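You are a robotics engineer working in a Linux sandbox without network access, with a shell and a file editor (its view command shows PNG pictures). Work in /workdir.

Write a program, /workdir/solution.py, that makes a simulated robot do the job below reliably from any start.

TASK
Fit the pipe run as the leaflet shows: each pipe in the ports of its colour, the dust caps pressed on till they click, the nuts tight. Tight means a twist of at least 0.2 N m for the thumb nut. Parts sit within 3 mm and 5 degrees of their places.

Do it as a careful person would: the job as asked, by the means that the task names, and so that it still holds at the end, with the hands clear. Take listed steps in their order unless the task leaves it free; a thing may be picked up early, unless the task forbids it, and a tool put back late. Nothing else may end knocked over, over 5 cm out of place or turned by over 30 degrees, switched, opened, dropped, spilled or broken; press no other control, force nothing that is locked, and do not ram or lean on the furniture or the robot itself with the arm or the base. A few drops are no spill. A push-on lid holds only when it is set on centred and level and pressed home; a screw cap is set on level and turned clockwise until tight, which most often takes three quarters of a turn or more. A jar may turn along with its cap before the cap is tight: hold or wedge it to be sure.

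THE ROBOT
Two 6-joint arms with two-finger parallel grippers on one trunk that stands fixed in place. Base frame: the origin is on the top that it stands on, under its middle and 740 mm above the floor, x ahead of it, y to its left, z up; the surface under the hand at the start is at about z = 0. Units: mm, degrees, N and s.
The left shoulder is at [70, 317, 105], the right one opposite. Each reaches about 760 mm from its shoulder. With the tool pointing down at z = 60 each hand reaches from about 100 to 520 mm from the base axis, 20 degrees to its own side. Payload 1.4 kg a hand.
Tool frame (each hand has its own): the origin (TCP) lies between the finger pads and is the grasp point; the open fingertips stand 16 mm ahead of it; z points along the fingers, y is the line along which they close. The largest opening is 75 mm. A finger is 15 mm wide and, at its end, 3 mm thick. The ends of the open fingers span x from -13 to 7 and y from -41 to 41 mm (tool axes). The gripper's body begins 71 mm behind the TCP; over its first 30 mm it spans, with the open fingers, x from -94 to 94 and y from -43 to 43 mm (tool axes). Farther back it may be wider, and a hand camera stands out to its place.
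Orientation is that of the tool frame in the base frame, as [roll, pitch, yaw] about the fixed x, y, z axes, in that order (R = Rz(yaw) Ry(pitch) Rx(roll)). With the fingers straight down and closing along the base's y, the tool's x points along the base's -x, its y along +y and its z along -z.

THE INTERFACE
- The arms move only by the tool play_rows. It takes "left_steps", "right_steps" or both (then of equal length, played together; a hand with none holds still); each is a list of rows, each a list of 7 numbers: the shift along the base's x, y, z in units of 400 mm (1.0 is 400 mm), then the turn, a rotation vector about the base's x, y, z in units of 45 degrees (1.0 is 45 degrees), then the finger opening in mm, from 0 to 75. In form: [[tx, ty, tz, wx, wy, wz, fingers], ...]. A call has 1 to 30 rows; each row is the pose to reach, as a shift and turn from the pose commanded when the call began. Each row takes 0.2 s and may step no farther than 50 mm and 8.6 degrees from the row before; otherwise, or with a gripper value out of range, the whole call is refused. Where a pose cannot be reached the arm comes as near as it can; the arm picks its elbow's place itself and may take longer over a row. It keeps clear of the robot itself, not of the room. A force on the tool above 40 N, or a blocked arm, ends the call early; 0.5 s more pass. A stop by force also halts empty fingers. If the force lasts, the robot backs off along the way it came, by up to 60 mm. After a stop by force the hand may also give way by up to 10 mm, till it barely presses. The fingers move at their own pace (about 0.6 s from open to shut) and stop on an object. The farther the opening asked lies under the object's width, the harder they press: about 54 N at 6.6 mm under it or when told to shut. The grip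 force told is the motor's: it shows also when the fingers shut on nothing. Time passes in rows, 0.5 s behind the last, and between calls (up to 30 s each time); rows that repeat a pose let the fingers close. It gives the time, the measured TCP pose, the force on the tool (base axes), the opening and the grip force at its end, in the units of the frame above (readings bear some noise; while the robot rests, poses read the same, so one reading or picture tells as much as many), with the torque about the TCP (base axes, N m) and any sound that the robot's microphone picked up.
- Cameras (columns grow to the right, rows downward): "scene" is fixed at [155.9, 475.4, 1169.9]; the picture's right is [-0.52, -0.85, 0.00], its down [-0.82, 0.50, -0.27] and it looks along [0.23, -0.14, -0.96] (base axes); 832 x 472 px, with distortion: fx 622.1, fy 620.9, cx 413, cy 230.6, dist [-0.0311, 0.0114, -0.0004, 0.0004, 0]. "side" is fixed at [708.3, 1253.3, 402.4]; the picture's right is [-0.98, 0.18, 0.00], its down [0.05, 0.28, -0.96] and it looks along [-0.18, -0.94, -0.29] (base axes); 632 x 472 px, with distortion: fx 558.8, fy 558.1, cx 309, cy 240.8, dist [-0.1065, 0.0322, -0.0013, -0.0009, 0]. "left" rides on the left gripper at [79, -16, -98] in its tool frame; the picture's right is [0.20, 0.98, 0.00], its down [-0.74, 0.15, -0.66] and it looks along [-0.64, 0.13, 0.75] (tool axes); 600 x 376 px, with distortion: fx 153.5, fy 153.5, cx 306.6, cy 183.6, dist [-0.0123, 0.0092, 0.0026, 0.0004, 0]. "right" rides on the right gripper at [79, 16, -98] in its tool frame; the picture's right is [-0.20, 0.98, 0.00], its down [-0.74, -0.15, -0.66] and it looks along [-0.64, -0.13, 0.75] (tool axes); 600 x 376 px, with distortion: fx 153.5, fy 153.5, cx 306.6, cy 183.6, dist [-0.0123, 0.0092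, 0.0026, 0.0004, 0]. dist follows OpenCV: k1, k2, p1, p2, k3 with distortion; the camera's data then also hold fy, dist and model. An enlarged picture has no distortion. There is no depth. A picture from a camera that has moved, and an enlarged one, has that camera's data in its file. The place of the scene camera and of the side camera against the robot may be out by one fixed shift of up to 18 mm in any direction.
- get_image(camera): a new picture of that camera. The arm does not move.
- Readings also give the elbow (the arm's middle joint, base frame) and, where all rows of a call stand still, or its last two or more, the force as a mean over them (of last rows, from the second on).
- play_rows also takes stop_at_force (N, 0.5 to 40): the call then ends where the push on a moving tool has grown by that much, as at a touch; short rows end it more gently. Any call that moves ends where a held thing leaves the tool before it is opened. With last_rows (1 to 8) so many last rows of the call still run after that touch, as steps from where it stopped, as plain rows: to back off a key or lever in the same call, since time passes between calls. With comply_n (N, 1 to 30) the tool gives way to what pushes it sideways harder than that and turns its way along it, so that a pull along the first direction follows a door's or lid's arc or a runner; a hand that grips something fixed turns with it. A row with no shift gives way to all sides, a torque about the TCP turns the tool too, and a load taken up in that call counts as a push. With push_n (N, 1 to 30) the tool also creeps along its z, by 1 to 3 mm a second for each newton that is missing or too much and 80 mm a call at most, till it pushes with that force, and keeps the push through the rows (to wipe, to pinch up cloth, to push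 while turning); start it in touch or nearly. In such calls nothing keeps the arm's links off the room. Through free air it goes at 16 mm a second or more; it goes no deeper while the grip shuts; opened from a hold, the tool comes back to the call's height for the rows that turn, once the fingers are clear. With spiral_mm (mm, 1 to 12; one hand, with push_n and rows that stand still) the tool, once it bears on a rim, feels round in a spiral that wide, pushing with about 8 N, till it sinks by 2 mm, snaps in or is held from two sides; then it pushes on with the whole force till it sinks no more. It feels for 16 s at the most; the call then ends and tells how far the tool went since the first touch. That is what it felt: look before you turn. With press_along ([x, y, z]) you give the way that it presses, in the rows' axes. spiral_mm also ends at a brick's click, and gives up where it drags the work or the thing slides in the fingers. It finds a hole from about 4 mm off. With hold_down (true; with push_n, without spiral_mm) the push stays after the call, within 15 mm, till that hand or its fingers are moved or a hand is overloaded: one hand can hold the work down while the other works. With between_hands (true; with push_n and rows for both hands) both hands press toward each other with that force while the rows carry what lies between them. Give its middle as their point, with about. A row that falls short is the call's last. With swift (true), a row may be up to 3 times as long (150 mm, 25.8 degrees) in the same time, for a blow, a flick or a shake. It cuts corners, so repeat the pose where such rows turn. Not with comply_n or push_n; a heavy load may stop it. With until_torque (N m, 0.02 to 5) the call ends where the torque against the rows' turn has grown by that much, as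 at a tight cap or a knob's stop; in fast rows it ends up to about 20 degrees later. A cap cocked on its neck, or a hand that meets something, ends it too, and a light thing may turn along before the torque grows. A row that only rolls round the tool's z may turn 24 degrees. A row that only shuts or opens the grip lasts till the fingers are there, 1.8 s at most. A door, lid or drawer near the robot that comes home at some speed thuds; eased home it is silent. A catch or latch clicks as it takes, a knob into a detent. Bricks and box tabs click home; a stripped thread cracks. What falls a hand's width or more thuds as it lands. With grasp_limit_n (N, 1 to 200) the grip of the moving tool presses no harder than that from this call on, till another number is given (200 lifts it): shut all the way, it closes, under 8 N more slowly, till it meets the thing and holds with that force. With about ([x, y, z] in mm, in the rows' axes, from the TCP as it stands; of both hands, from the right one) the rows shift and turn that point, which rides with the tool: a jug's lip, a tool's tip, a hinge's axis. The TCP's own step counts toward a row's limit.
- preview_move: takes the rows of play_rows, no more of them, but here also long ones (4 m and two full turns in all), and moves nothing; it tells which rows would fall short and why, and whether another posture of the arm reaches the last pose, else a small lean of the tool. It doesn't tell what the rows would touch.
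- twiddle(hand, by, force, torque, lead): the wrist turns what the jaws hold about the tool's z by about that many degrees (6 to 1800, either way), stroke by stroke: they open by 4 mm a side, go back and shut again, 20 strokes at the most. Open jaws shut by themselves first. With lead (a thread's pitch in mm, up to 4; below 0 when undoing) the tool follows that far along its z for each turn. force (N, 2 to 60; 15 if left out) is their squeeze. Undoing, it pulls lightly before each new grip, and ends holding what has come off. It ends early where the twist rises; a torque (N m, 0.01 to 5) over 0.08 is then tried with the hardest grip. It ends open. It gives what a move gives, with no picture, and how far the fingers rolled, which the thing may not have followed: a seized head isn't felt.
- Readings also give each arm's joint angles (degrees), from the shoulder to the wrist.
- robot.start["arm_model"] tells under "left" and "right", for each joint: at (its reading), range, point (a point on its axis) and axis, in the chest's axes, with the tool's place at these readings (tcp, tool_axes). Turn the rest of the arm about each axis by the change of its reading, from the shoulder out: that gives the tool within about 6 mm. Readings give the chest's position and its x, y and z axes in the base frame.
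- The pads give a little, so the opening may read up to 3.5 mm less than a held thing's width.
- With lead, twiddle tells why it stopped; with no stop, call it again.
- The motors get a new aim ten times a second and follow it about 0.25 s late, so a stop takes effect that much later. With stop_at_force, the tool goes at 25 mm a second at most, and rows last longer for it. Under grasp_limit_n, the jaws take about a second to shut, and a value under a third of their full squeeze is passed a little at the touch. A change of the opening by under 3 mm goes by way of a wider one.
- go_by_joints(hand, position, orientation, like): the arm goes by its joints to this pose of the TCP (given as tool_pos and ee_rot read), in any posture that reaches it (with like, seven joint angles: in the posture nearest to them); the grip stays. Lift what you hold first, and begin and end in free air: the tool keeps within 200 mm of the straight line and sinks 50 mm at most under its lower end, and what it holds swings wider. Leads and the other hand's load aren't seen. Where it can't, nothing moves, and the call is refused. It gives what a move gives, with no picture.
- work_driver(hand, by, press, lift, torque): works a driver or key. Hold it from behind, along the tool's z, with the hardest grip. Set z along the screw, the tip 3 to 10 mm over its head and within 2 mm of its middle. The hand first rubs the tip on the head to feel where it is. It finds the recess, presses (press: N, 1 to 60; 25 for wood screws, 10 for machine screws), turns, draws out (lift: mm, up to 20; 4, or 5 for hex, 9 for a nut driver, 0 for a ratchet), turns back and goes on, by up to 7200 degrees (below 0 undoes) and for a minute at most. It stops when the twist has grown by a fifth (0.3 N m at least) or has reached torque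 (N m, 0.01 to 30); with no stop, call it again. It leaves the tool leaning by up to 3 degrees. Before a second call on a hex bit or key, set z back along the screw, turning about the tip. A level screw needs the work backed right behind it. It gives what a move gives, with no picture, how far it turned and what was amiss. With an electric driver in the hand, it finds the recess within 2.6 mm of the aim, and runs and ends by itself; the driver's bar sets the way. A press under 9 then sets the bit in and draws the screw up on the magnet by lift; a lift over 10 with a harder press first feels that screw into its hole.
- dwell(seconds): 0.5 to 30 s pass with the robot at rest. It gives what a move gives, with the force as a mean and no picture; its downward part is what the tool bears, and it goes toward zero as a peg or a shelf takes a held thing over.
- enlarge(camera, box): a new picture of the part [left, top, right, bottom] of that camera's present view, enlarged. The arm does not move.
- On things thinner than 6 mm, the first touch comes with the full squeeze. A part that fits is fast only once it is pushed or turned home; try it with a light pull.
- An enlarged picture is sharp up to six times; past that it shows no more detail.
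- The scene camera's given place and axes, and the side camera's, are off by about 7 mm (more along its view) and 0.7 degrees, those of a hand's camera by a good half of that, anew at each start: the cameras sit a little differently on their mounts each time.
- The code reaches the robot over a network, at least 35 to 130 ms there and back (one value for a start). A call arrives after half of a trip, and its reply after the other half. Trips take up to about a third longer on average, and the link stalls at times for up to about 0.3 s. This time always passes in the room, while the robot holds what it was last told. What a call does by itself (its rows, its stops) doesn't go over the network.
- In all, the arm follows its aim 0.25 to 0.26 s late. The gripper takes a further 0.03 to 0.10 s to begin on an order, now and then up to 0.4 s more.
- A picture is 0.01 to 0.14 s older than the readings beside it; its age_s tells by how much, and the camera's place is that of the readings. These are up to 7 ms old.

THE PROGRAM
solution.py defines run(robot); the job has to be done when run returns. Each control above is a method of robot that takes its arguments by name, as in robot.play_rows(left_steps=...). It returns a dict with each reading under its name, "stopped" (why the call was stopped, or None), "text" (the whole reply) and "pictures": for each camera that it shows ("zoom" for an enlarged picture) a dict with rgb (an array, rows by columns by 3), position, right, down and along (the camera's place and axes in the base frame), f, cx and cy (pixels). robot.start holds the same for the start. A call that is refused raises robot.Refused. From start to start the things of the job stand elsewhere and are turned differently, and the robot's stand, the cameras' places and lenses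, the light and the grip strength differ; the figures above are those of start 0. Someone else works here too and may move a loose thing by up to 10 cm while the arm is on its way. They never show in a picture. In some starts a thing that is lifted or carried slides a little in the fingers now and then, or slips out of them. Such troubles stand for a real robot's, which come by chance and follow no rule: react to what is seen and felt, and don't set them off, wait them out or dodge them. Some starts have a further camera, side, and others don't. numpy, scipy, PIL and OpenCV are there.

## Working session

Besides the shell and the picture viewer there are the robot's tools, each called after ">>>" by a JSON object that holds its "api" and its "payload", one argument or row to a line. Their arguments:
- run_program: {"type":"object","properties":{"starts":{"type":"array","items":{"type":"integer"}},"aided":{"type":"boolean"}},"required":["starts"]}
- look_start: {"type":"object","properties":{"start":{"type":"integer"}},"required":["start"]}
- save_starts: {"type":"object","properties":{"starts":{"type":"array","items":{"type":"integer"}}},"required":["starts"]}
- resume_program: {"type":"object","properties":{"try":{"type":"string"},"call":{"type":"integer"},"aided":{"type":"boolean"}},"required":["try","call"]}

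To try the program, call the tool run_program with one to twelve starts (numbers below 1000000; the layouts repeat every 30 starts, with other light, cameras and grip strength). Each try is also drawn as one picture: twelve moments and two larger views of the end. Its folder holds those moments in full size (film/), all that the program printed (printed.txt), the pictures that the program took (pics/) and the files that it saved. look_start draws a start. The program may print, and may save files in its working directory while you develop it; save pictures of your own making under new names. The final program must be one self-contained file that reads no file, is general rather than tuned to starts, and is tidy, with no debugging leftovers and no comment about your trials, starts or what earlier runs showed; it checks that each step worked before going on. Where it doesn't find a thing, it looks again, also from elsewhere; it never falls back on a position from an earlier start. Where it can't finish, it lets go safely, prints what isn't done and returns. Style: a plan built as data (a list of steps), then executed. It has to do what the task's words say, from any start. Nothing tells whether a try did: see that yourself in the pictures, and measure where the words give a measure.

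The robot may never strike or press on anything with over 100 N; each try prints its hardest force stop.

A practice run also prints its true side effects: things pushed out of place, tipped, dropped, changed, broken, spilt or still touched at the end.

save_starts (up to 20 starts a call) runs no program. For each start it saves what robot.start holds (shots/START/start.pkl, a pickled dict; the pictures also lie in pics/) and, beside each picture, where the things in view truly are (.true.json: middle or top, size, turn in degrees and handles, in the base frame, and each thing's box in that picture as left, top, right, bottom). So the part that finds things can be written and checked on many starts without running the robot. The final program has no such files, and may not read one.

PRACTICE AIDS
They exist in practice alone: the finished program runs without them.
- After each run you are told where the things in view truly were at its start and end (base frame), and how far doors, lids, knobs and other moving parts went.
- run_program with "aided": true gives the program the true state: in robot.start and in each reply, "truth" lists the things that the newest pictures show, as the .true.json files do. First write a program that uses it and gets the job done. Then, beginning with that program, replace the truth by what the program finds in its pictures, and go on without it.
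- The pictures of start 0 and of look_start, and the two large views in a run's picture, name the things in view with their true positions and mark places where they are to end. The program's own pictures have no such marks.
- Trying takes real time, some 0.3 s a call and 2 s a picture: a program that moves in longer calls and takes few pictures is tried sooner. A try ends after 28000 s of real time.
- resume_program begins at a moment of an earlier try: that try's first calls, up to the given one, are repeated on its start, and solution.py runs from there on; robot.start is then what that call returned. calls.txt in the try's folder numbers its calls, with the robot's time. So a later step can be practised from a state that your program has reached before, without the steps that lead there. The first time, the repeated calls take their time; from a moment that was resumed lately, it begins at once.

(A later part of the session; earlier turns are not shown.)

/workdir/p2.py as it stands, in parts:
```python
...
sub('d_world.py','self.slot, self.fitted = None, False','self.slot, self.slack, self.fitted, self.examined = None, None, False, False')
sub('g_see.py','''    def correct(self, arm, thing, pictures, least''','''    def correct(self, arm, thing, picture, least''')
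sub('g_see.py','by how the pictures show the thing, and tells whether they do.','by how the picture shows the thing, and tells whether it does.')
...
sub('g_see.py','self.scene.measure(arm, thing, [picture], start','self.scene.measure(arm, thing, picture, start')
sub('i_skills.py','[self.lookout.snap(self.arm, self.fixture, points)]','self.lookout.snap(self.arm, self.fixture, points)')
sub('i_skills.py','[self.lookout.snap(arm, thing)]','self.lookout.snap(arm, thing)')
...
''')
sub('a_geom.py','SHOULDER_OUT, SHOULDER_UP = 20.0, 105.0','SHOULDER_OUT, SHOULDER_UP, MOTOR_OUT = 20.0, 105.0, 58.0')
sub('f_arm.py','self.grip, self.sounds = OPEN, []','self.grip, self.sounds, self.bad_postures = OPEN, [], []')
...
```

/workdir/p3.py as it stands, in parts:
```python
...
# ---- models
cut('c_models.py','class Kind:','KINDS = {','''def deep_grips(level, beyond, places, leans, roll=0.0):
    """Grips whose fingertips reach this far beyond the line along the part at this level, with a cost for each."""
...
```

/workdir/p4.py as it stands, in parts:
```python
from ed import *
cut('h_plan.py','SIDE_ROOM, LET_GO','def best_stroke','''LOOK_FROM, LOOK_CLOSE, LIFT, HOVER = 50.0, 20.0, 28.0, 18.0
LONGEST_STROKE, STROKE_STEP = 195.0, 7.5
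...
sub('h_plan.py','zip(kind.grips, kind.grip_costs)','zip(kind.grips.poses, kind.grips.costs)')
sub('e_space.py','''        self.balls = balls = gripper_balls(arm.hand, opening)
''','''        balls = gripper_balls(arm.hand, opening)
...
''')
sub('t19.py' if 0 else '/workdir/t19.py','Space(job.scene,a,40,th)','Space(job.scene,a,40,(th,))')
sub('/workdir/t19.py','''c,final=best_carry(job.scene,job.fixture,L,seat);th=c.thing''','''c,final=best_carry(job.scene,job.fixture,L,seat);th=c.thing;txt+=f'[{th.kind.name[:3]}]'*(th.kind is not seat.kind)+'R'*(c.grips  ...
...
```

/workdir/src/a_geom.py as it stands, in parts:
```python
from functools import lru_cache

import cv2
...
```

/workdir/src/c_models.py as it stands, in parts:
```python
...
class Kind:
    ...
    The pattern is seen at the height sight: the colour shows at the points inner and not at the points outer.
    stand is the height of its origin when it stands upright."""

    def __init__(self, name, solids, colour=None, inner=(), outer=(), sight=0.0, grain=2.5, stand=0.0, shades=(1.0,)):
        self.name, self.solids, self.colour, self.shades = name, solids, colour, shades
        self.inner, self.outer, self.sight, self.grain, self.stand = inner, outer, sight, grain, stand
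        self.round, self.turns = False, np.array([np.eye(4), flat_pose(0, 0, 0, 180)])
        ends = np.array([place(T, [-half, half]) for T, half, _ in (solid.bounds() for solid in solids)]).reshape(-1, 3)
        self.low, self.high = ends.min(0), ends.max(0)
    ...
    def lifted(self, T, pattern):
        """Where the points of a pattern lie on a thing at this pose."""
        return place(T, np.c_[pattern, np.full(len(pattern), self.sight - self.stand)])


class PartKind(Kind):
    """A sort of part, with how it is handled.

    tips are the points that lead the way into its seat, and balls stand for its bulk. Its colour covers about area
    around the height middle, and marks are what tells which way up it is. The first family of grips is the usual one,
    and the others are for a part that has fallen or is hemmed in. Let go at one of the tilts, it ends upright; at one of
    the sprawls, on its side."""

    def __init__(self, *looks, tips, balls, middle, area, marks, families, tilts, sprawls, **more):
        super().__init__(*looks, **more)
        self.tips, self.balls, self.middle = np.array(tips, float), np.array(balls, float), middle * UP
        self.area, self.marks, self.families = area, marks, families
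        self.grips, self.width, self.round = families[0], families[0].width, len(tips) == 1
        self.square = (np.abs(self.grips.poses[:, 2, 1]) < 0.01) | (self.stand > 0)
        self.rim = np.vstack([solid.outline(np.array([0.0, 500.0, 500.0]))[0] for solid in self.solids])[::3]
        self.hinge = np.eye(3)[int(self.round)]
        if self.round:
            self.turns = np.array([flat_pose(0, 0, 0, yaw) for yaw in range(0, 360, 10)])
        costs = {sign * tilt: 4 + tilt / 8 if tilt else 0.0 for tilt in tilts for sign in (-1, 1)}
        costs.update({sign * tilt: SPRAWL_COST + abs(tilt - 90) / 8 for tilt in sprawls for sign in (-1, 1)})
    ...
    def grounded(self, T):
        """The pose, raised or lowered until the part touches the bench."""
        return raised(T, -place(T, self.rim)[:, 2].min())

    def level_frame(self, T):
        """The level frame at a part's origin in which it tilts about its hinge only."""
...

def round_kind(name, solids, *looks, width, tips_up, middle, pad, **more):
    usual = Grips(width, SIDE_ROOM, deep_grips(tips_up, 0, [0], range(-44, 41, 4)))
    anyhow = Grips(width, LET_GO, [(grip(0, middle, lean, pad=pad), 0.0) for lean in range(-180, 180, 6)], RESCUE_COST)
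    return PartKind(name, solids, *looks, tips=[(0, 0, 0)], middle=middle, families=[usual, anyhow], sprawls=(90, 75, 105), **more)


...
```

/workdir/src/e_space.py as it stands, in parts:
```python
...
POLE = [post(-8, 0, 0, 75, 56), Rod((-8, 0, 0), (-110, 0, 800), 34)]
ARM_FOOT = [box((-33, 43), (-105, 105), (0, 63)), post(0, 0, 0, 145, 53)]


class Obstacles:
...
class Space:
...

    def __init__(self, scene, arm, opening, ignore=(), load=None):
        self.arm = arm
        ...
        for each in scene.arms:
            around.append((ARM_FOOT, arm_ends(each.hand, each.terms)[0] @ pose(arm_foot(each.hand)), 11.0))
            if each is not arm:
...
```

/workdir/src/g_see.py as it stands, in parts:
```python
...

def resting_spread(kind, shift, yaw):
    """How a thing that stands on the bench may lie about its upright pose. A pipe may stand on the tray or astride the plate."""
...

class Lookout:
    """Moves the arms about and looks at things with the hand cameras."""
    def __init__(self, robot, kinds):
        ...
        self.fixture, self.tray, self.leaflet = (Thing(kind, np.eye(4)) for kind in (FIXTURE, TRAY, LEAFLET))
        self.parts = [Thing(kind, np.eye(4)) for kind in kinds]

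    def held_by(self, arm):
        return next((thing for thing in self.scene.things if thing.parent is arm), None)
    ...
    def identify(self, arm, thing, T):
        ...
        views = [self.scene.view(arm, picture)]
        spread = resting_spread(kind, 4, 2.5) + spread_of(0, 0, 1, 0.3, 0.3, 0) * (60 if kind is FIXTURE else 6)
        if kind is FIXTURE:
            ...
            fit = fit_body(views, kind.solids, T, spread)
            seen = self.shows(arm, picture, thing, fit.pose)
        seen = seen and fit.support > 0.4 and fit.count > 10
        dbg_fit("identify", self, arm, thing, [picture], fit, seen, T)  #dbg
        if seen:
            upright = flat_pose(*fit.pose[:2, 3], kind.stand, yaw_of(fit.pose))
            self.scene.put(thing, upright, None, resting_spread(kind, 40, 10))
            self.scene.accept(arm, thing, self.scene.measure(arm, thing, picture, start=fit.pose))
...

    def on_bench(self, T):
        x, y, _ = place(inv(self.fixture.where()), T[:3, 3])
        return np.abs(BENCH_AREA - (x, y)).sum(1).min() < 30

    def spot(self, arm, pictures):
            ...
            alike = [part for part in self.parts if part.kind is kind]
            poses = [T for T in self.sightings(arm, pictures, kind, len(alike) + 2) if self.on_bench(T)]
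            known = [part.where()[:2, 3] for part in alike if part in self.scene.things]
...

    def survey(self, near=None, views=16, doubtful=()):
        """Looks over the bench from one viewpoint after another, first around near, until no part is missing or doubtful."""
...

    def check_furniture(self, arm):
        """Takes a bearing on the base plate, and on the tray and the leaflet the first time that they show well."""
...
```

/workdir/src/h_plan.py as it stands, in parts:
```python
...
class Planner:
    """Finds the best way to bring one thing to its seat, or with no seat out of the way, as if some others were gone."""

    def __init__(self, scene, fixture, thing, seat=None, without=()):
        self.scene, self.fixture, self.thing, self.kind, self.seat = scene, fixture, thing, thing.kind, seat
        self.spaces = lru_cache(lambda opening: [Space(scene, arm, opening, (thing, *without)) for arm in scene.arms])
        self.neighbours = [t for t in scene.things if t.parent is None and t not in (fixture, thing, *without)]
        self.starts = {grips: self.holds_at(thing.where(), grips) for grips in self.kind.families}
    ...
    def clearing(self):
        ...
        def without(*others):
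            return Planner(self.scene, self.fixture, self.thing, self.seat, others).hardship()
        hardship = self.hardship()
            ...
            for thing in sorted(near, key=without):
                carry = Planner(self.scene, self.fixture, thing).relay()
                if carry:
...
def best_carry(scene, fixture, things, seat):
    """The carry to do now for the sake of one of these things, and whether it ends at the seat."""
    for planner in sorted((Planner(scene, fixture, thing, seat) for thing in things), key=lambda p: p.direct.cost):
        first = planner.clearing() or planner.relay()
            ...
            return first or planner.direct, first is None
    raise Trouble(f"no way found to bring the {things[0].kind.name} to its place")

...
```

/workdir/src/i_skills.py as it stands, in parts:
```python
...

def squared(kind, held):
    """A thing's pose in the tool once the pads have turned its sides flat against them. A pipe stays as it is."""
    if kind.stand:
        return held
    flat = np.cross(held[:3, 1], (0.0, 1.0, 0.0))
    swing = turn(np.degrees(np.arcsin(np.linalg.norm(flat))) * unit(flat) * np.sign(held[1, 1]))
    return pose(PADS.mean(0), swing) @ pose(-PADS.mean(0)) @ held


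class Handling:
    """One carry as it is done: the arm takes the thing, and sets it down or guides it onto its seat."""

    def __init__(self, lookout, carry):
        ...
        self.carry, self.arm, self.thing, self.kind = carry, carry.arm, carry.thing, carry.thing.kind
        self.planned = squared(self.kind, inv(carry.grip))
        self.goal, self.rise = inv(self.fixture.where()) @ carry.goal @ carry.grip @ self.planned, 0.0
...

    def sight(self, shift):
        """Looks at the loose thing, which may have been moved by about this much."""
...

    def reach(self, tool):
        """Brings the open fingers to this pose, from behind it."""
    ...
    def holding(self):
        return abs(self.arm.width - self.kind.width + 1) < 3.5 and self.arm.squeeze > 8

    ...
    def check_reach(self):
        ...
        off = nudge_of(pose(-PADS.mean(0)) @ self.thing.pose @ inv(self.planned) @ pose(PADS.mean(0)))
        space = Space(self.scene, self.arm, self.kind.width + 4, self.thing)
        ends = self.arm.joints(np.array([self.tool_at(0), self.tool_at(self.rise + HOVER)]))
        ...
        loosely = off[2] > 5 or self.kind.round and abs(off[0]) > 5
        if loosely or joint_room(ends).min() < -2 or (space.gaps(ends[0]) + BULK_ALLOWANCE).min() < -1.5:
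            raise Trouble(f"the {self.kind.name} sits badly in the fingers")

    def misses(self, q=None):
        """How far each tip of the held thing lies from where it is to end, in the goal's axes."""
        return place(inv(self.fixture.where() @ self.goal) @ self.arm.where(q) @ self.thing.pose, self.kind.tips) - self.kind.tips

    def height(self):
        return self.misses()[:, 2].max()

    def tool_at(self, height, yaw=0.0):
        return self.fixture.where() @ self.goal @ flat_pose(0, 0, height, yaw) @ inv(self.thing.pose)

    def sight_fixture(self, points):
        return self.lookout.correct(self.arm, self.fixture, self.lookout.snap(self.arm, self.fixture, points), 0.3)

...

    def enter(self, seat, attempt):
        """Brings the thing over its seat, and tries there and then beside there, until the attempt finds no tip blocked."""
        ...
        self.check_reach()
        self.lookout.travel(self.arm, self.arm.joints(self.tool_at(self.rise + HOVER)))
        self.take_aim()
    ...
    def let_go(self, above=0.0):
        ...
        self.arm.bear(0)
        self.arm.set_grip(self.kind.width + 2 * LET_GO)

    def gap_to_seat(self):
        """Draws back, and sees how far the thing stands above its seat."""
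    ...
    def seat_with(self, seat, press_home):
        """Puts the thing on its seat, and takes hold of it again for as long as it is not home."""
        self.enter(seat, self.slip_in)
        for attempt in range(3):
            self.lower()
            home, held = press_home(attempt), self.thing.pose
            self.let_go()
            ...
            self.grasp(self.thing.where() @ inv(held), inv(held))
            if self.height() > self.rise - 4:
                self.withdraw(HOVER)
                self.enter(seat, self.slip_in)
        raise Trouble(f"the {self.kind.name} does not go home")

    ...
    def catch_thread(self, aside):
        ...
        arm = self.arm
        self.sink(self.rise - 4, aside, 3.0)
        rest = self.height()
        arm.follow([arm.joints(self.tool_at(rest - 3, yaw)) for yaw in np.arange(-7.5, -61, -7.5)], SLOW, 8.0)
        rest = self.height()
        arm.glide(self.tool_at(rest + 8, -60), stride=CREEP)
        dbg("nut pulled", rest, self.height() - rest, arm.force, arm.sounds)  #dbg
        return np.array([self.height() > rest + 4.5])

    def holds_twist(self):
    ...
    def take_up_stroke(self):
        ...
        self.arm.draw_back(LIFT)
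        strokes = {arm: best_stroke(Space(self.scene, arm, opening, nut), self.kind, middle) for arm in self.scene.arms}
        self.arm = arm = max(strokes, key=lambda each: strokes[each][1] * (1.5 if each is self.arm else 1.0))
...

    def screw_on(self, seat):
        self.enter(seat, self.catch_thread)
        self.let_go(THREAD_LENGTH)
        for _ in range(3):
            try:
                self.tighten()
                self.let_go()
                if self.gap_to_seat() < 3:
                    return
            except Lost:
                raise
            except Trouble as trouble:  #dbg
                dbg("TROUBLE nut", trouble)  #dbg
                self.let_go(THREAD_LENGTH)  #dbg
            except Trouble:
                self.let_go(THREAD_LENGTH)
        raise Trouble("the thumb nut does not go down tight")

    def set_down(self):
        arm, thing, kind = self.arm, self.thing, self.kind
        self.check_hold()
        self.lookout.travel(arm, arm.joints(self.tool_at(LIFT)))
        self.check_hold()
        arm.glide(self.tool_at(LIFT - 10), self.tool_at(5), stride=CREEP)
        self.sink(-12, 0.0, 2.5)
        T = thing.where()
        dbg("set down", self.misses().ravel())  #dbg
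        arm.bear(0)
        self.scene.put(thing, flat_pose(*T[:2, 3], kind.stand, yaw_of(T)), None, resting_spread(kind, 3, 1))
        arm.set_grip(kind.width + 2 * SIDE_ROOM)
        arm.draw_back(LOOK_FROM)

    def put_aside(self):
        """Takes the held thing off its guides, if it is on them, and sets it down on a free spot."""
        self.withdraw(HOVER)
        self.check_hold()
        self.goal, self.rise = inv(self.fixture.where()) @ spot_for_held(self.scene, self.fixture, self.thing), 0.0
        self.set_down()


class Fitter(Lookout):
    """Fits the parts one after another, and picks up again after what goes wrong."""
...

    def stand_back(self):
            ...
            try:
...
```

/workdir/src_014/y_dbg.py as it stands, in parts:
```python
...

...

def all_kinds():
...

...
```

```bash
cd /workdir && python3 - <<'E'
from ed import *
sub('e_space.py','''            around.append((ARM_FOOT, arm_ends(each.hand, each.terms)[0] @ pose(arm_foot(each.hand)), 11.0))''',
'''            around.append((ARM_FOOT, arm_ends(each.hand, each.terms)[0] @ pose(arm_foot(each.hand)), foot_berth))''')
sub('e_space.py','def __init__(self, scene, arm, opening, ignore=(), load=None):','def __init__(self, scene, arm, opening, ignore=(), load=None, foot_berth=FOOT_BERTHS[0]):')
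sub('e_space.py','post(0, 0, 0, 145, 53)]\n','post(0, 0, 0, 145, 53)]\nFOOT_BERTHS = (11.0, 5.0, -1.0, -8.0)\n')
sub('h_plan.py','def __init__(self, scene, fixture, thing, seat=None, without=()):','def __init__(self, scene, fixture, thing, berth, seat=None, without=()):')
sub('h_plan.py','''        self.spaces = lru_cache(lambda opening: [Space(scene, arm, opening, (thing, *without)) for arm in scene.arms])
''','''        self.berth = berth
        self.spaces = lru_cache(lambda opening: [Space(scene, arm, opening, (thing, *without), None, berth) for arm in scene.arms])
''')
sub('h_plan.py','self.thing, self.seat, others).hardship()','self.thing, self.berth, self.seat, others).hardship()')
sub('h_plan.py','Planner(self.scene, self.fixture, thing).relay()','Planner(self.scene, self.fixture, thing, self.berth).relay()')
cut('h_plan.py','    for planner in sorted((Planner(scene','    raise Trouble(f"no way found','''    for berth in FOOT_BERTHS:
        for planner in sorted((Planner(scene, fixture, thing, berth, seat) for thing in things), key=lambda p: p.direct.cost):
            first = planner.clearing() or planner.relay()
            dbg("plan", planner.kind.name, berth, "direct", planner.direct.arm.hand, planner.direct.cost, "first", first and (first.thing.kind.name, first.arm.hand, first.cost))  #dbg
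            if first or np.isfinite(planner.direct.cost):
                return first or planner.direct, first is None
''')
sub('h_plan.py','''or with no seat out of the way, as if some others were gone."""''','''or with no seat out of the way, as if some others were gone.

    berth is how far the hands keep from the arms' feet."""''')
sub('/workdir/t42.py','job.fixture,th,seats[0])','job.fixture,th,11,seats[0])');sub('/workdir/t42.py','job.fixture,th,seat)','job.fixture,th,11,seat)')
sub('/workdir/t19.py',"txt+=f\"{c.arm.hand[0]}","txt+='!'*FOOT_BERTHS.index(float([l for l in DBG['lines'] if 'plan' in l][-1].split(' direct')[0].split()[-1]))+f\"{c.arm.hand[0]}")
E
(python3 t19.py 0 1 2 3 4 5 6 7 8 9 > /tmp/a.txt & python3 t19.py 10 11 12 13 14 15 16 17 18 19 > /tmp/b.txt; wait; cat /tmp/a.txt /tmp/b.txt | sed -E 's/\([-0-9,]+\)//g')
```

```text
0 92s dus:R!l18>l10 dus:R!l18>l3 dus:R!l18>l7 dus:R!l18>l3 bla:l8 bla:l8>l4 yel:l13 blu:l9>l4 red:l10 bro:l7 bro:l6 pur:l10>l3 gre:l12>l3 cre:l9 cre:l15 thu:l7s51/0 thu:l5s74/0 thu:l6s74/0 thu:l6s195/0
1 40s dus:l10 dus:r8 dus:l9 dus:r7 bla:l3 bla:l3 yel:l3 blu:l3 red:l4 bro:r3>l3 bro:Rl15>l3 pur:l4 gre:l4 cre:l5 cre:l5 thu:l6s195/0 thu:l6s195/11 thu:l14s195/0 thu:r10s195/29
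2 33s dus:r7 dus:r6 dus:r6 dus:r6 bla:r4 bla:r3 yel:r9 blu:r5 red:r5 bro:r3 bro:r12>r3 pur:l5 gre:l5 cre:r5 cre:r4 thu:r5s34/195 thu:r5s0/195 thu:r5s48/195 thu:r9s21/195
3 54s dus:r4 dus:r4 dus:[yel]l6>r4 dus:r3 bla:r3 bla:r3 yel:l8 blu:r5 red:l9 bro:r4 bro:r9 pur:l5 gre:l5 cre:r4 cre:r7 thu:r4s34/195 thu:r5s0/195 thu:r6s48/195 thu:r8s21/195
4 61s dus:[yel]l6>r8 dus:r4 dus:r6 dus:r3 bla:r5 bla:r4 yel:l3 blu:l3 red:l3 bro:r5 bro:r4 pur:l2 gre:l2 cre:r6 cre:r5 thu:l5s95/68 thu:r5s58/124 thu:r12>r4s195/129 thu:!r14s90/195
5 46s dus:r13 dus:r4 dus:r6 dus:r4 bla:r5 bla:r5 yel:l3 blu:l3 red:l8 bro:r6 bro:r4 pur:l2 gre:l2 cre:l6 cre:r5 thu:r6s90/70 thu:r5s58/124 thu:r5s195/129 thu:!r14s90/195
6 37s dus:r2>l3 dus:r5 dus:r11 dus:r5 bla:l4 bla:r8 yel:l4 blu:l7 red:l4 bro:l10 bro:r7 pur:l2 gre:l2 cre:l9 cre:r8 thu:l4s195/32 thu:r7s154/52 thu:r10s195/45 thu:l9s195/76
7 45s dus:l8 dus:l8 dus:l7 dus:r6 bla:l3 bla:l5 yel:l3 blu:l3 red:l6 bro:l5 bro:l9 pur:l4 gre:l4 cre:l5 cre:l6 thu:l4s195/0 thu:l6s195/11 thu:l9s195/0 thu:R!l16>l3s195/32
8 33s dus:l8 dus:r4 dus:l7 dus:r3 bla:l6 bla:r6 yel:l2 blu:l3 red:l4 bro:r8 bro:r6 pur:l2 gre:l2 cre:r8 cre:r6 thu:r8s195/42 thu:r6s95/65 thu:r9s195/59 thu:r10s195/118
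9 44s dus:r2>l3 dus:r4 dus:r10 dus:r3 bla:l9 bla:r8 yel:l2 blu:l13 red:l3 bro:r11 bro:r8 pur:l2 gre:l2 cre:l4 cre:r7 thu:l6s195/32 thu:l7s154/51 thu:l6s195/45 thu:r6s195/76
10 59s dus:r5 dus:r4 dus:[red]l6>r4 dus:r4 bla:r4 bla:r12 yel:l8 blu:r5 red:l9 bro:r3 bro:r4 pur:l5 gre:l5 cre:r4 cre:r5 thu:r4s34/195 thu:r5s0/195 thu:r6s48/195 thu:r10s24/195
11 63s dus:l7 dus:l6 dus:[yel]l3>l6 dus:l6 bla:l3 bla:l6 yel:l2 blu:l5 red:l17 bro:l3 bro:l4 pur:l7 gre:l9 cre:l5 cre:l6 thu:l4s195/0 thu:l5s195/0 thu:l9s195/0 thu:l10s195/0
12 33s dus:l5 dus:r5 dus:l4 dus:r4 bla:l6 bla:r18 yel:l3 blu:l3 red:l5 bro:l6 bro:r9 pur:l2 gre:l2 cre:l4 cre:r10 thu:l4s195/16 thu:r8s195/42 thu:r10s195/34 thu:r8s195/55
13 44s dus:l4 dus:r5 dus:[red]l5>l4 dus:r3 bla:l4 bla:l5 yel:l2 blu:l3 red:l2 bro:l4 bro:l9 pur:l2 gre:l2 cre:l6 cre:r10 thu:l5s195/16 thu:r8s195/42 thu:r9s195/34 thu:r8s195/55
14 77s dus:[blu]l9>r5 dus:r3 dus:r4 dus:r3 bla:r4 bla:r9 yel:l5 blu:l6 red:l5 bro:r4 bro:r4 pur:l3 gre:l3 cre:r5 cre:r6 thu:r5s55/135 thu:r4s34/195 thu:r6s81/195 thu:r7s48/195
15 46s dus:[yel]l4>l4 dus:l4 dus:l4 dus:l4 bla:l9 bla:r1>l3 yel:l2 blu:l5 red:l4 bro:l3 bro:l6 pur:l4 gre:l4 cre:l5 cre:r2>l4 thu:l4s195/0 thu:l4s195/8 thu:l3s195/0 thu:l7s195/32
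16 36s dus:r11 dus:r4 dus:r11 dus:r3 bla:l4 bla:r6 yel:l9 blu:l3 red:l4 bro:r8 bro:r6 pur:l2 gre:l2 cre:r9 cre:r7 thu:l6s195/42 thu:r6s95/65 thu:l15s195/60 thu:r10s195/118
17 45s dus:l3 dus:r4 dus:l3 dus:r3 bla:r9 bla:r15>l4 yel:l2 blu:l3 red:l4 bro:l8 bro:r12>l4 pur:l2 gre:l2 cre:r8 cre:r6 thu:l5s195/42 thu:r6s95/65 thu:r7s195/59 thu:r5s195/118
18 39s dus:r8 dus:r7 dus:r7 dus:r7 bla:r5 bla:r6 yel:Rl9>r2 blu:r3 red:l9 bro:r3 bro:r13>r3 pur:l5 gre:l5 cre:r5 cre:r5 thu:r4s34/195 thu:r4s0/195 thu:r4s48/195 thu:r4s21/195
19 33s dus:r10 dus:r4 dus:r9 dus:r3 bla:l8 bla:r6 yel:l2 blu:l3 red:l4 bro:l4 bro:r7 pur:l2 gre:l2 cre:l9 cre:r7 thu:l7s195/42 thu:r6s95/65 thu:r7s195/59 thu:r7s195/118
```

```bash
cd /workdir && cat > src/g_seek.py <<'E'


# ---------------------------------------------------------------- finding a part that may lie anywhere and any way up

VOXEL = 4.0
ROUND_TURNS = [turn((0, 0, yaw)) @ turn((0, tilt, 0))
               for tilt, yaws in ((0, [0]), (45, range(0, 360, 60)), (90, range(0, 180, 30))) for yaw in yaws]


class Trace(View):
    """A view with, for every other pixel, how far it shows a kind's colour where nothing known accounts for that."""

    def __init__(self, picture, camera, others, screens, gain, kind):
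        super().__init__(picture, camera, others)
        self.kind, self.eye, (columns, rows) = kind, camera[:3, 3], picture.size // 2
        rays = picture.rays(2.0 * np.stack(np.meshgrid(np.arange(columns), np.arange(rows)), -1) + 0.5)
        depth, expected = cast(others, self.eye, unit(rays) @ camera[:3, :3].T)
        depth, rgb = np.minimum(depth, 2000), cv2.resize(picture.rgb, (columns, rows), interpolation=cv2.INTER_AREA) * gain
        self.points = self.eye + (depth[:, None] - 12) * unit(rays) @ camera[:3, :3].T
        self.areas = (2 * depth / picture.focal[0]) ** 2 / np.linalg.norm(rays, axis=1) ** 3
        margin = np.ones((1 + 2 * int(np.ceil(2.0 / np.sqrt(np.median(self.areas)))),) * 2)
        free = cv2.resize(picture.uncovered(camera, screens), (columns, rows), interpolation=cv2.INTER_NEAREST)
        shown, telling = 0.0, 0.0
        for colour in np.outer(kind.shades, kind.colour):
            usable = cv2.erode(free * (np.nan_to_num(likeness(expected, colour), nan=1.0) < 0.1).reshape(rows, columns), margin)
            shown, telling = np.maximum(shown, usable * likeness(rgb, colour)), np.maximum(telling, usable)
        self.layers = np.dstack([shown, telling, depth.reshape(rows, columns)]).astype(np.float32)

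    def leads(self):
        """The middles of the patches of colour that are large enough."""
        index = np.nonzero(self.layers[..., 0].ravel() > 0.5)[0]
        stride = 1 + len(index) // 1200
        points, areas = self.points[index[::stride]], self.areas[index[::stride]] * stride
        apart = np.linalg.norm(points[:, None, :2] - points[:, :2], axis=-1)
        near, found = apart < self.kind.high[0] + 10, []
        while len(found) < 6 and (near @ areas).max(initial=0) > 0.15 * self.kind.area:
            patch = near[(near @ areas).argmax()] * areas
            found.append((patch @ points / patch.sum(), patch.sum() / self.kind.area))
            areas = areas * (patch == 0)
        return found

    def votes(self, points):
        """How far the colour shows at each of the points, and whether this view can tell."""
        uv = (self.picture.pixels(place(inv(self.camera), points)) - 0.5) / 2
        shown, telling, depth = np.moveaxis(sample(self.layers, uv), -1, 0)
        telling = (telling > 0.9) & (depth > np.linalg.norm(points - self.eye, axis=-1))
        return shown * telling, telling


def rough_poses(traces, kind, at, radius):
    """Poses, turned every way that is still open, that put a part where the views agree on its colour."""
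    ticks = np.arange(-radius, radius, VOXEL)
    grid = np.stack(np.meshgrid(at[0] + ticks, at[1] + ticks, np.arange(2.0, 135.0, VOXEL), indexing="ij"), -1)
    shown, telling = np.sum([trace.votes(grid.reshape(len(ticks), -1, 3)) for trace in traces], 0)
    evidence = ndimage.gaussian_filter(((shown / np.maximum(telling, 2)) ** 2).reshape(grid.shape[:3]), 1.3 if kind.round else 0.9)
    dbg("evidence", evidence.max())  #dbg
    if evidence.max() < 0.08:
        return []
    if kind.round:
        middle, turns = grid.reshape(-1, 3)[evidence.argmax()], ROUND_TURNS
    else:
        likely = grid[evidence > 0.4 * evidence.max()]
        first, second = likely[np.random.default_rng(0).integers(len(likely), size=(2, 500))]
        axes = unit(second - first + 1e-3)
        middles = first[:, None] + axes[:, None] * np.arange(-kind.high[0], kind.high[0], 3.0)[:, None]

        def mean_at(places):
            points = middles[:, :, None] + axes[:, None, None] * np.unique(places)[:, None]
            return ndimage.map_coordinates(evidence, np.moveaxis(points - grid[0, 0, 0], -1, 0) / VOXEL, order=1).mean(-1)
        score = mean_at(kind.inner[:, 0]) - 0.8 * mean_at(kind.outer[np.abs(kind.outer[:, 1]) < 10, 0])
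        line, step = np.unravel_index(score.argmax(), score.shape)
        middle, side = middles[line, step], unit(np.cross(UP, axes[line]) + 1e-6)
        turns = [np.c_[axes[line], side, np.cross(axes[line], side)] @ turn((roll, 0, 0))
                 for roll in range(0, 360 if kind.stand else 180, 30)]
    poses = [pose(middle - R @ kind.middle, R) for R in turns]
    return [T for T in poses if place(T, kind.rim)[:, 2].min() > -14]


def fit_anyhow(traces, kind, at, radius):
    """The pose that the views show best for a part that lies any way up near this point, or None."""
    def merit(fit):
        return fit.count * (fit.support - 0.35)
    about_middle = carry_over(pose(kind.middle))
    spread = about_middle @ (spread_of(3.5, 3.5, 3.5, 14, 14, 0.01) if kind.round else spread_of(6, 2.5, 2.5, 12, 2, 2)) @ about_middle.T
    fits = [fit_body(traces, kind.solids, T, spread, tries=2) for T in rough_poses(traces, kind, at, radius)]
    over, whole = pose(kind.middle, turn((180, 0, 0))) @ pose(-kind.middle), list(dict.fromkeys(kind.solids + kind.marks))
    poses = [fit.pose @ flip for fit in sorted(fits, key=merit)[-3:] for flip in (np.eye(4), over)]
    fits = [fit_body(traces, whole, T, spread, start=T) for T in poses]
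    dbg("anyhow", [(round(merit(f)), round(f.support, 2), round(tilt_of(f.pose))) for f in fits])  #dbg
    return max(fits, key=merit, default=None)


def settled(kind, T):
    """A part's pose as it rests, and whether that is flat on the bench. A round part's spin is dropped."""
    if kind.round:
        side = unit(np.cross(UP, T[:3, 2]) + (0.0, 1e-4, 0.0))
        T = pose(T[:3, 3], np.c_[np.cross(side, T[:3, 2]), side, T[:3, 2]])
    level = kind.level_frame(T)[:3, :3]
    R = level @ turn(90 * np.round(turn_of(level.T @ T[:3, :3]) @ kind.hinge / 90) * kind.hinge)
    flat = kind.grounded(pose(place(T, kind.middle) - R @ kind.middle, R))
    on_bench = np.linalg.norm(place(flat, kind.rim) - place(T, kind.rim), axis=1).max() < 4.5
    return (flat if on_bench else T), on_bench


class Seeker(Lookout):
    """Finds parts that have been dropped, knocked over or moved."""

    def trace(self, arm, picture, kind):
        screens = self.scene.robot_solids(arm) + [(LEAFLET.solids, self.leaflet.where())]
        return Trace(picture, arm.camera(), self.scene.in_view(arm), screens, arm.gain, kind)

    def vantage_points(self, thing, at, radius):
        """An arm and four free postures in which its camera sees all within radius of a point, each from another side."""
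        targets, best, most = at + np.c_[np.vstack([ring(3, 3), ring(0.5 * radius, 6)]), np.zeros(9)], (None, []), 0.0
        known = [(t.kind.solids, t.where()) for t in self.scene.things if t is not thing and t.kind is not ROOM]
        for arm in self.arms:
            space, to_tool, found = Space(self.scene, arm, arm.width), inv(arm.camera()) @ arm.where(), []
            for _ in range(900):
                R = turn(self.chance.uniform(0, 360) * UP) @ turn(self.chance.normal(0, (20, 20, 0))) @ TOOL_DOWN @ to_tool[:3, :3].T
                way = -R @ unit(arm.lens.rays(self.chance.uniform((130, 45), (470, 190)))[0])
                distance = self.chance.uniform(150, 280) + radius / 2
                tool = pose(at + distance * way, R) @ to_tool
                q = arm.joints(tool)
                if len(found) < 70 and way[2] > 0.5 and tool[2, 3] > at[2] + 75 and joint_room(q) > 5 and space.gap(q) > 18:
                    rays = targets - at - distance * way
                    depth = cast(known + self.scene.robot_solids(arm, q), at + distance * way, unit(rays))[0]
                    seen = np.mean(depth > np.linalg.norm(rays, axis=1) - 12)
                    found.append((q, way, seen ** 2 * np.exp(-((way[2] - 0.8) / 0.3) ** 2) / distance))
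            if len(found) > 3:
                postures, ways, worths = (np.array(column) for column in zip(*found))
                chosen, total = [], 0.0
                for _ in range(4):
                    chosen.append(worths.argmax())
                    total += worths.max() * (1.0 if np.abs(arm.q - arm.rest).max() > 3 else 0.75)
                    worths = worths * np.minimum(np.linalg.norm(ways - ways[chosen[-1]], axis=1), 1.0)
                if total > most:
                    best, most = (arm, sorted(postures[chosen], key=lambda q: q[5])), total
        return best

    def circle(self, thing, at, radius):
        """Goes round a point. Gives the arm and a picture of all within radius of it, from each side."""
        arm, postures = self.vantage_points(thing, at, radius)
        for q in postures:
            self.travel(arm, q)
            self.forget(thing)
            self.check_furniture(arm)
            yield arm, self.wide_view(arm, [arm.window(at + radius * np.c_[ring(1.0), np.tile((-0.2, 0.3), 6)])])

    def examine(self, thing, at):
        """Looks at a place from all round, and notes how the thing lies if it is there."""
        kind, radius = thing.kind, 1.3 * thing.kind.high[0] + 28
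        traces = [self.trace(arm, picture, kind) for arm, (picture,) in self.circle(thing, at, radius)]
        fit = fit_anyhow(traces, kind, at, radius) if traces else None
        dbg_examine(self, thing, traces, at, radius, fit)  #dbg
        if fit is None or fit.support < 0.42 or fit.count < 40:
            return False
        T, on_bench = settled(kind, fit.pose)
        self.scene.put(thing, T, None, kind.lying(T, spread_of(3, 3, 0.3, 0.3, 0.3, 3) if on_bench else spread_of(3, 3, 2, 2, 2, 3)))
        thing.examined = True
        return True

    def seek(self, thing):
        """Looks for a part around where it was last known to be, if it ever was, and then all over the bench."""
        kind, tried = thing.kind, []
        last = thing.where()[:3, 3] * (1, 1, 0) + 15 * UP if thing.pose.any() and thing.seen else self.fixture.where()[:3, 3]
        for arm, pictures in itertools.chain(self.circle(thing, last, 170.0), self.scan(last, 250.0)):
            self.forget(thing)
            leads = [lead for picture in pictures for lead in self.trace(arm, picture, kind).leads() if self.on_bench(lead[0])]
            dbg("leads", kind.name, [(at.round(), round(size, 2)) for at, size in leads])  #dbg
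            for at, _ in sorted(leads, key=lambda lead: np.linalg.norm(lead[0] - last) / 150 + abs(np.log(lead[1])))[:2]:
                if len(tried) < 12 and all(np.linalg.norm(at - other) > 20 + kind.high[0] / 4 for other in tried):
                    tried.append(at)
                    if self.examine(thing, at):
                        return
        self.forget(thing)
E
cat > p5.py <<'E'
from ed import *
sub('a_geom.py','from functools import lru_cache\n','import itertools\nfrom functools import lru_cache\n')
sub('g_seek.py','''        last = thing.where()[:3, 3] * (1, 1, 0) + 15 * UP if thing.pose.any() and thing.seen else self.fixture.where()[:3, 3]
''','''        last = np.r_[thing.where()[:2, 3], 15.0]
''')
sub('g_seek.py','around where it was last known to be, if it ever was, and then','around where it was last thought to be, and then')
# kinds
cut('c_models.py','    def level_frame(self, T):','def round_kind','\n')
sub('c_models.py','''        """The pose, raised or lowered until the part touches the bench."""
        return raised(T, -place(T, self.rim)[:, 2].min())

''','''        """The pose, raised or lowered until the part touches the bench."""
        return raised(T, -place(T, self.rim)[:, 2].min())

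''')
sub('c_models.py','''        return place(T, np.c_[pattern, np.full(len(pattern), self.sight - self.stand)])
''','''        return place(T, np.c_[pattern, np.full(len(pattern), self.sight - self.stand)])

    def level_frame(self, T):
        """The level frame at a thing's origin in which it tilts about its hinge only."""
        x, y, _ = T[:3, :3] @ self.hinge
        return flat_pose(*T[:3, 3], np.degrees(np.arctan2(y, x)) - 90 * self.round)

    def lying(self, T, spread):
        """A spread given in that level frame, as one in the frame of the thing, whose spin is of no account if it is round."""
        M = carry_over(inv(T) @ self.level_frame(T))
        M[5] *= 0.005 if self.round else 1.0
        return M @ spread @ M.T
''')
sub('c_models.py','''        self.round, self.turns = False, np.array([np.eye(4), flat_pose(0, 0, 0, 180)])
''','''        self.round, self.hinge = is_round, np.eye(3)[int(is_round)]
        self.turns = np.array([flat_pose(0, 0, 0, yaw) for yaw in range(0, 360, 10 if is_round else 180)])
''')
sub('c_models.py','grain=2.5, stand=0.0, shades=(1.0,)):','grain=2.5, stand=0.0, shades=(1.0,), is_round=False):')
sub('c_models.py','''        self.hinge = np.eye(3)[int(self.round)]
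        if self.round:
            self.turns = np.array([flat_pose(0, 0, 0, yaw) for yaw in range(0, 360, 10)])
''','')
sub('c_models.py','self.grips, self.width, self.round = families[0], families[0].width, len(tips) == 1','self.grips, self.width = families[0], families[0].width')
sub('c_models.py','''    return PartKind(name, solids, *looks, tips=[(0, 0, 0)], middle=middle, families=[usual, anyhow], sprawls=(90, 75, 105), **more)''',
'''    return PartKind(name, solids, *looks, tips=[(0, 0, 0)], middle=middle, families=[usual, anyhow], sprawls=(90, 75, 105),
                    is_round=True, **more)''')
sub('c_models.py','''    stand is the height of its origin when it stands upright."""''','''    stand is the height of its origin when it stands upright, and hinge the axis about which it falls over."""''')
# looking
cut('g_see.py','def resting_spread','class Lookout','''def resting_spread(kind, T, shift, yaw, scale=1.0):
    """How a thing that rests at about this pose may lie, with its terms scaled. A pipe may stand in the tray or astride the plate."""
    standing = kind.stand and tilt_of(T) < 30
    return kind.lying(T, spread_of(shift, shift, *((8, 2.5, 4) if standing else (0.3, 0.1, 0.1)), yaw) * scale)


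''')
sub('g_see.py','''        self.parts = [Thing(kind, np.eye(4)) for kind in kinds]
''','''        self.parts = [Thing(kind, np.eye(4)) for kind in kinds]
        self.chance = np.random.default_rng(0)
''')
sub('g_see.py','spread = resting_spread(kind, 4, 2.5) +','spread = resting_spread(kind, T, 4, 2.5) +')
sub('g_see.py','resting_spread(kind, 40, 10)','resting_spread(kind, upright, 40, 10)')
sub('g_see.py','''            seen = self.shows(arm, picture, thing, fit.pose)
        seen = seen and''','''            seen = self.shows(arm, picture, thing, fit.pose)
            if seen and kind.stand:
                legs = fit_details(views, kind.marks, kind.solids, fit.pose)
                dbg("legs", legs.support, legs.count)  #dbg
                seen = legs.support > 0.3 and place(fit.pose, kind.tips)[:, 2].min() > -12
        seen = seen and''')
sub('g_see.py','''    def on_bench(self, T):
        x, y, _ = place(inv(self.fixture.where()), T[:3, 3])
''','''    def on_bench(self, point):
        x, y, _ = place(inv(self.fixture.where()), point)
''')
sub('g_see.py','if self.on_bench(T)]','if self.on_bench(T[:3, 3])]')
cut('g_see.py','    def survey(self','    def check_furniture','''    def scan(self, centre, reach):
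        """Looks over the bench from one viewpoint after another, first within reach of centre. Gives the arm and its pictures."""
        points = place(self.fixture.where(), np.c_[BENCH_AREA, np.full(len(BENCH_AREA), 10.0)])
        need = 0.01 + np.exp(-0.5 * (np.linalg.norm(points[:, :2] - centre[:2], axis=1) / reach) ** 2)
        options = self.viewpoints(points)
        for _ in range(min(14, len(options))):
            gains = [need @ quality / (250 + np.abs(q - arm.q).max()) for arm, q, quality, _ in options]
            arm, q, quality, quarter = options.pop(int(np.argmax(gains)))
            self.travel(arm, q)
            self.check_furniture(arm)
            worth = np.bincount(quarter, need * quality, 4)
            yield arm, self.wide_view(arm, [window for window, w in zip(QUARTERS, worth) if w >= 0.06 * worth.max()])
            need *= 1 - 0.85 * quality

    def survey(self):
        """Finds the parts that stand upright. The others are thought to be at the base plate, for want of a better guess."""
        for arm, pictures in self.scan(self.fixture.where()[:3, 3], 500.0):
            self.spot(arm, pictures)
            if not self.missing():
                break
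        for part in self.missing():
            part.pose = self.fixture.where()

''')
# skills
f='i_skills.py'
cut(f,'def squared(','class Handling','''def squared(kind, held):
    """A thing's pose in the tool once the pads have turned its sides flat against them. A pipe stays as it is."""
    if kind.stand:
        return held
    normal = held[:3, np.abs(held[1, :3]).argmax()]
    flat = np.cross(normal, (0.0, 1.0, 0.0))
    swing = turn(np.degrees(np.arcsin(np.linalg.norm(flat))) * unit(flat) * np.sign(normal[1]))
    return pose(PADS.mean(0), swing) @ pose(-PADS.mean(0)) @ held


''')
sub(f,'''        self.planned = squared(''','''        self.width, self.planned = carry.grips.width, squared(''')
cut(f,'    def sight(self, shift):','    def reach(self','''    def sight(self, shift, by_colour):
        """Looks at the loose thing, which may have been moved by about this much."""
        kind, thing = self.kind, self.thing
        self.scene.loosen(thing, resting_spread(kind, thing.where(), shift, shift / 2, (1 if kind.round else 9, 1, 0.1, 0.3, 0.1, 1)))
        least, sure = (0.35, 0.7 if kind.stand else 0.52) if by_colour else (0.33 + 0.07 * (shift > 1), 0.0)
        if not self.lookout.correct(self.arm, thing, self.lookout.snap(self.arm, thing), least, sure):
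            raise Lost(f"the {kind.name} is not where it was")

    def take(self):
        """Brings the hand to the loose thing, looking as it comes, and closes on it."""
        arm = self.arm
        arm.set_grip(self.carry.grips.opening)
        self.lookout.travel(arm, arm.joints(backed(self.grasp_pose(), LOOK_FROM)))
        for _ in range(3):
            self.sight(3.0, not self.thing.examined)
            if np.linalg.norm(backed(self.grasp_pose(), LOOK_FROM)[:3, 3] - arm.where()[:3, 3]) < 8:
                break
            arm.glide(backed(self.grasp_pose(), LOOK_FROM))
        arm.glide(backed(self.grasp_pose(), LOOK_CLOSE))
        self.sight(0.4, False)
        self.grasp(self.grasp_pose(), self.carry.grip)

    def lift(self):
        self.arm.glide(raised(self.arm.where(), LIFT), stride=CREEP)

''')
sub(f,'abs(self.arm.width - self.kind.width + 1) < 3.5','abs(self.arm.width - self.width + 1) < 3.5')
sub(f,'Space(self.scene, self.arm, self.kind.width + 4, self.thing)','Space(self.scene, self.arm, self.width + 4, (self.thing,), None, FOOT_BERTHS[-1])')
sub(f,'(space.gaps(ends[0]) + BULK_ALLOWANCE).min() < -1.5','space.gaps(ends[0]).min() < -3')
cut(f,'    def misses(self','    def sight_fixture','''    def misses(self, q=None):
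        """How far each tip of the held thing lies from where it is to end, in the goal's level frame."""
        now = inv(self.fixture.where()) @ self.arm.where(q) @ self.thing.pose
        return (place(now, self.kind.tips) - place(self.goal, self.kind.tips)) @ self.kind.level_frame(self.goal)[:3, :3]

    def height(self):
        return self.misses()[:, 2].max()

    def tool_at(self, height, yaw=0.0):
        return self.fixture.where() @ raised(self.goal, height) @ flat_pose(0, 0, 0, yaw) @ inv(self.thing.pose)

''')
cut(f,'    def enter(self, seat','        self.lookout.travel(self.arm, self.arm.joints(self.tool_at(self.rise + HOVER)))','''    def is_over(self, seat):
        """Whether the held thing is on its holes or pins already. If so, it is to end turned as it is."""
        now = inv(self.fixture.where()) @ self.thing.where()
        goal = max(seat.pose @ self.kind.turns, key=lambda T: T[:3, 0] @ now[:3, 0])
        off = place(inv(goal) @ now, self.kind.tips) - self.kind.tips
        over = tilt_of(now) < 12 and np.abs(off[:, :2]).max() < 4 and off[:, 2].max() < seat.rise + 2
        if over:
            self.goal = goal
        return over

    def enter(self, seat, attempt):
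        """Brings the thing over its seat, and tries there and then beside there, until the attempt finds no tip blocked."""
        self.rise, blocked = seat.rise, np.ones(len(self.kind.tips), bool)
        if self.is_over(seat) and not attempt(0.0).any():
            return
        self.lift()
        self.withdraw(HOVER)
        self.check_hold()
        self.check_reach()
''')
sub(f,'''        self.arm.set_grip(self.kind.width + 2 * LET_GO)

    def gap_to_seat''','''        self.arm.set_grip(self.width + 2 * LET_GO)

    def gap_to_seat''')
sub(f,'''        self.enter(seat, self.slip_in)
        for attempt in range(3):
            self.lower()''','''        for attempt in range(3):
            self.enter(seat, self.slip_in)
            self.lower()''')
sub(f,'''            if self.height() > self.rise - 4:
                self.withdraw(HOVER)
                self.enter(seat, self.slip_in)
''','')
cut(f,'        self.sink(self.rise - 4, aside, 3.0)','        dbg("nut pulled"','''        self.sink(self.rise - 4, aside, 3.0)
        try:
            arm.follow([arm.joints(self.tool_at(self.height() - 3, yaw)) for yaw in np.arange(-7.5, -61, -7.5)], SLOW, 8.0)
            rest = self.height()
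            arm.glide(self.tool_at(rest + 8, -60), stride=CREEP)
        except Slipped:
            return np.array([False])
''')
sub(f,'opening, nut), self.kind','opening, (nut,)), self.kind')
cut(f,'    def screw_on(self','class Fitter','''    def screw_on(self, seat):
        self.enter(seat, self.catch_thread)
        for _ in range(3):
            self.let_go(THREAD_LENGTH)
            tight = False
            try:
                self.tighten()
                tight = True
                self.let_go()
                if self.gap_to_seat() < 3:
                    return
            except Trouble as trouble:
                dbg("TROUBLE nut", trouble)  #dbg
                if tight and isinstance(trouble, Lost):
                    return
                if isinstance(trouble, Lost):
                    raise
                self.arm.bad_postures.append(self.arm.q)
        raise Trouble("the thumb nut does not go down tight")

    def set_down(self, upright):
        """Lowers the thing onto the bench, where it is to stand upright or else to tip over as it will."""
        arm, thing, kind = self.arm, self.thing, self.kind
        self.check_hold()
        self.lookout.travel(arm, arm.joints(self.tool_at(LIFT)))
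        self.check_hold()
        arm.glide(self.tool_at(LIFT - 10), self.tool_at(5), stride=CREEP)
        self.sink(-12, self.misses()[:, :2], 2.5)
        T = thing.where()
        dbg("set down", self.misses().ravel(), tilt_of(T))  #dbg
        arm.bear(0)
        T = flat_pose(*T[:2, 3], kind.stand, yaw_of(T)) if upright else T
        self.scene.put(thing, T, None, resting_spread(kind, T, 3, 1))
        arm.set_grip(self.width + 2 * (SIDE_ROOM if upright else LET_GO))
        arm.draw_back(LOOK_FROM)

    def put_aside(self):
        """Takes the held thing off its guides, if it is on them, and sets it down on a free spot."""
        self.withdraw(HOVER)
        self.check_hold()
        self.goal, self.rise = inv(self.fixture.where()) @ spot_for_held(self.scene, self.fixture, self.thing, self.width), 0.0
        self.set_down(False)


''')
cut(f,'class Fitter','    def stand_back','''class Fitter(Seeker):
    """Fits the parts one after another, and picks up again after what goes wrong."""

    handling = None

    def find_parts(self):
        self.survey()
        for part in self.missing():
            self.seek(part)

    def loose(self, kind):
        """The parts of this kind that are still to be fitted and whose places are known, of which there must be one."""
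        wanted = [part for part in self.parts if part.kind is kind and part.parent is None]
        if not set(wanted) & set(self.scene.things):
            self.seek(wanted[0])
        found = [part for part in wanted if part in self.scene.things]
        if not found:
            raise Trouble(f"no {kind.name} was found")
        return found

    def advance(self, seat, skill):
        """Does the next carry that this seat calls for, and tells whether the seat is filled."""
        carry, final = best_carry(self.scene, self.fixture, self.loose(seat.kind), seat)
        dbg("carry", carry.thing.kind.name, carry.arm.hand, carry.thing.kind.families.index(carry.grips), turn_of(carry.grip[:3, :3] @ TOOL_DOWN), carry.grip[:3, 3], "from", carry.thing.where()[:3, 3].round(), "to", carry.goal[:3, 3].round(), "tilt", tilt_of(carry.goal))  #dbg
        upright = tilt_of(carry.goal) < 1 and not carry.thing.examined
        self.handling = Handling(self, carry)
        self.handling.take()
        if final:
            skill(self.handling, seat)
        else:
            self.handling.lift()
            self.handling.set_down(upright)
        self.handling = None
        if not final and not upright:
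            self.seek(carry.thing)
        return final

    def fill(self, seat, skill):
        """Brings a part to this seat and makes it fast there."""
        mishaps = 0
        for _ in range(24):
            try:
                self.recover(mishaps)
                if self.advance(seat, skill):
                    return
            except Trouble as trouble:
                dbg("TROUBLE", type(trouble).__name__, trouble)  #dbg
                self.arms[0].robot.get_image(camera="scene")  #dbg
                mishaps += 1 if self.handling else 3
                if mishaps > 8 or self.handling and self.handling.thing.parent is self.fixture and not isinstance(trouble, Lost):
                    raise
                if self.handling and not isinstance(trouble, Slipped):
                    self.handling.arm.bad_postures.append(self.handling.arm.q)
        raise Trouble(f"the {seat.kind.name} could not be fitted")

    def free_hand(self):
        """Empties the hand after a carry that went wrong, and draws it back."""
        arm, thing = self.handling.arm, self.handling.thing
        if thing.parent is arm and self.handling.holding():
            self.handling.put_aside()
        opening, self.handling = self.handling.width + 2 * LET_GO, None
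        if thing.parent is arm:
            self.forget(thing)
        arm.set_grip(max(arm.width + 6, opening))
        if arm.where()[2, 3] < 160:
            arm.draw_back(LIFT)

    def recover(self, mishaps):
        """Finds the thing again after a carry that went wrong, and its neighbours too if this is not the first time."""
        if self.handling:
            thing = self.handling.thing
            self.free_hand()
            self.seek(thing)
            for part in self.parts * (mishaps % 2 == 0):
                if part is not thing and part.parent is None and np.linalg.norm(part.where()[:3, 3] - thing.where()[:3, 3]) < 130:
                    self.seek(part)

''')
sub(f,'[lambda: self.recover(0)] +','[self.free_hand] * bool(self.handling) +')
sub('z_run.py','''        fitter.survey()
''','''        fitter.find_parts()
''')
sub('z_run.py','fitter.get_bearings = fitter.survey = lambda','fitter.get_bearings = fitter.find_parts = lambda')
sub('z_run.py','vars(fitter).pop("survey", 0)','vars(fitter).pop("find_parts", 0)')
sub('y_dbg.py','def all_kinds():','''def dbg_examine(job, thing, traces, at, radius, fit):
    dbg("examine", thing.kind.name, at.round(), "pics", [t.picture.call for t in traces], *(("NONE",) if fit is None else ("sup", fit.support, "n", int(fit.count), "mid", place(fit.pose, thing.kind.middle).round(1), "tilt", tilt_of(fit.pose), "yaw", yaw_of(fit.pose), "flat", settled(thing.kind, fit.pose)[1])))
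    DBG["exams"].append(dict(call=DBG["calls"], kind=thing.kind.name, at=at, radius=radius, pose=fit and fit.pose, support=fit and fit.support, views=[t.saved for t in traces]))


def dbg_trace(job, arm, trace):
    trace.saved = dict(call=trace.picture.call, camera=trace.camera, gain=arm.gain, hand=arm.hand, arms=[(a.q.copy(), a.terms.copy(), a.width) for a in job.arms],
                       things=[(t.kind.name, t.where()) for t in job.scene.things], kind=trace.kind.name)
    DBG["traces"].append(trace.saved)
    return trace


def all_kinds():''')
sub('y_dbg.py','plays=[], snaps={}','plays=[], exams=[], traces=[], snaps={}')
sub('y_dbg.py','("notes", "plays", "snaps")','("notes", "plays", "snaps", "exams", "traces")')
sub('g_seek.py','''        return Trace(picture, arm.camera()''','''        return dbg_trace(self, arm, Trace(picture, arm.camera(), self.scene.in_view(arm), screens, arm.gain, kind))  #dbg
        return Trace(picture, arm.camera()''')
sub('y_dbg.py','''        if isinstance(o, Counted): return "R"
''','''        if isinstance(o, Counted): return "R"
        if isinstance(o, np.random.Generator): return "G"
''')
sub('y_dbg.py','''            if k[0] == "C": return''','''            if k[0] == "G": return np.random.default_rng(1)
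            if k[0] == "C": return''')
E
python3 p5.py && python3 build.py && sed -n '/def grounded/,/def round_kind/p' src/c_models.py && python3 t21.py 13
```

```text
2638 lines
    def grounded(self, T):
        """The pose, raised or lowered until the part touches the bench."""
        return raised(T, -place(T, self.rim)[:, 2].min())


def round_kind(name, solids, *looks, width, tips_up, middle, pad, **more):
~~^^^^^^^^^^^^^
  File "/workdir/src/i_skills.py", line 451, in advance
    skill(self.handling, seat)
    ~~~~~^^^^^^^^^^^^^^^^^^^^^
  File "/workdir/src/i_skills.py", line 297, in click_on
    self.seat_with(seat, press_home)
    ~~~~~~~~~~~~~~^^^^^^^^^^^^^^^^^^
  File "/workdir/src/i_skills.py", line 276, in seat_with
    self.enter(seat, self.slip_in)
    ~~~~~~~~~~^^^^^^^^^^^^^^^^^^^^
  File "/workdir/src/i_skills.py", line 203, in enter
    self.check_hold()
    ~~~~~~~~~~~~~~~^^
  File "/workdir/src/i_skills.py", line 122, in check_hold
    dbg("hold", "across", across, "sup", fit.support, nudge_of(inv(before) @ fit.pose), "SLID" * int(slid))  #dbg
                                                               ~~~~~~~~~~~~^~~~~~~~~~
ValueError: matmul: Input operand 1 has a mismatch in its core dimension 0, with gufunc signature (n?,k),(k,m?)->(n?,m?) (size 6 is different from 4)

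13 15.799999999999985 9 3.164686441421509 []
```

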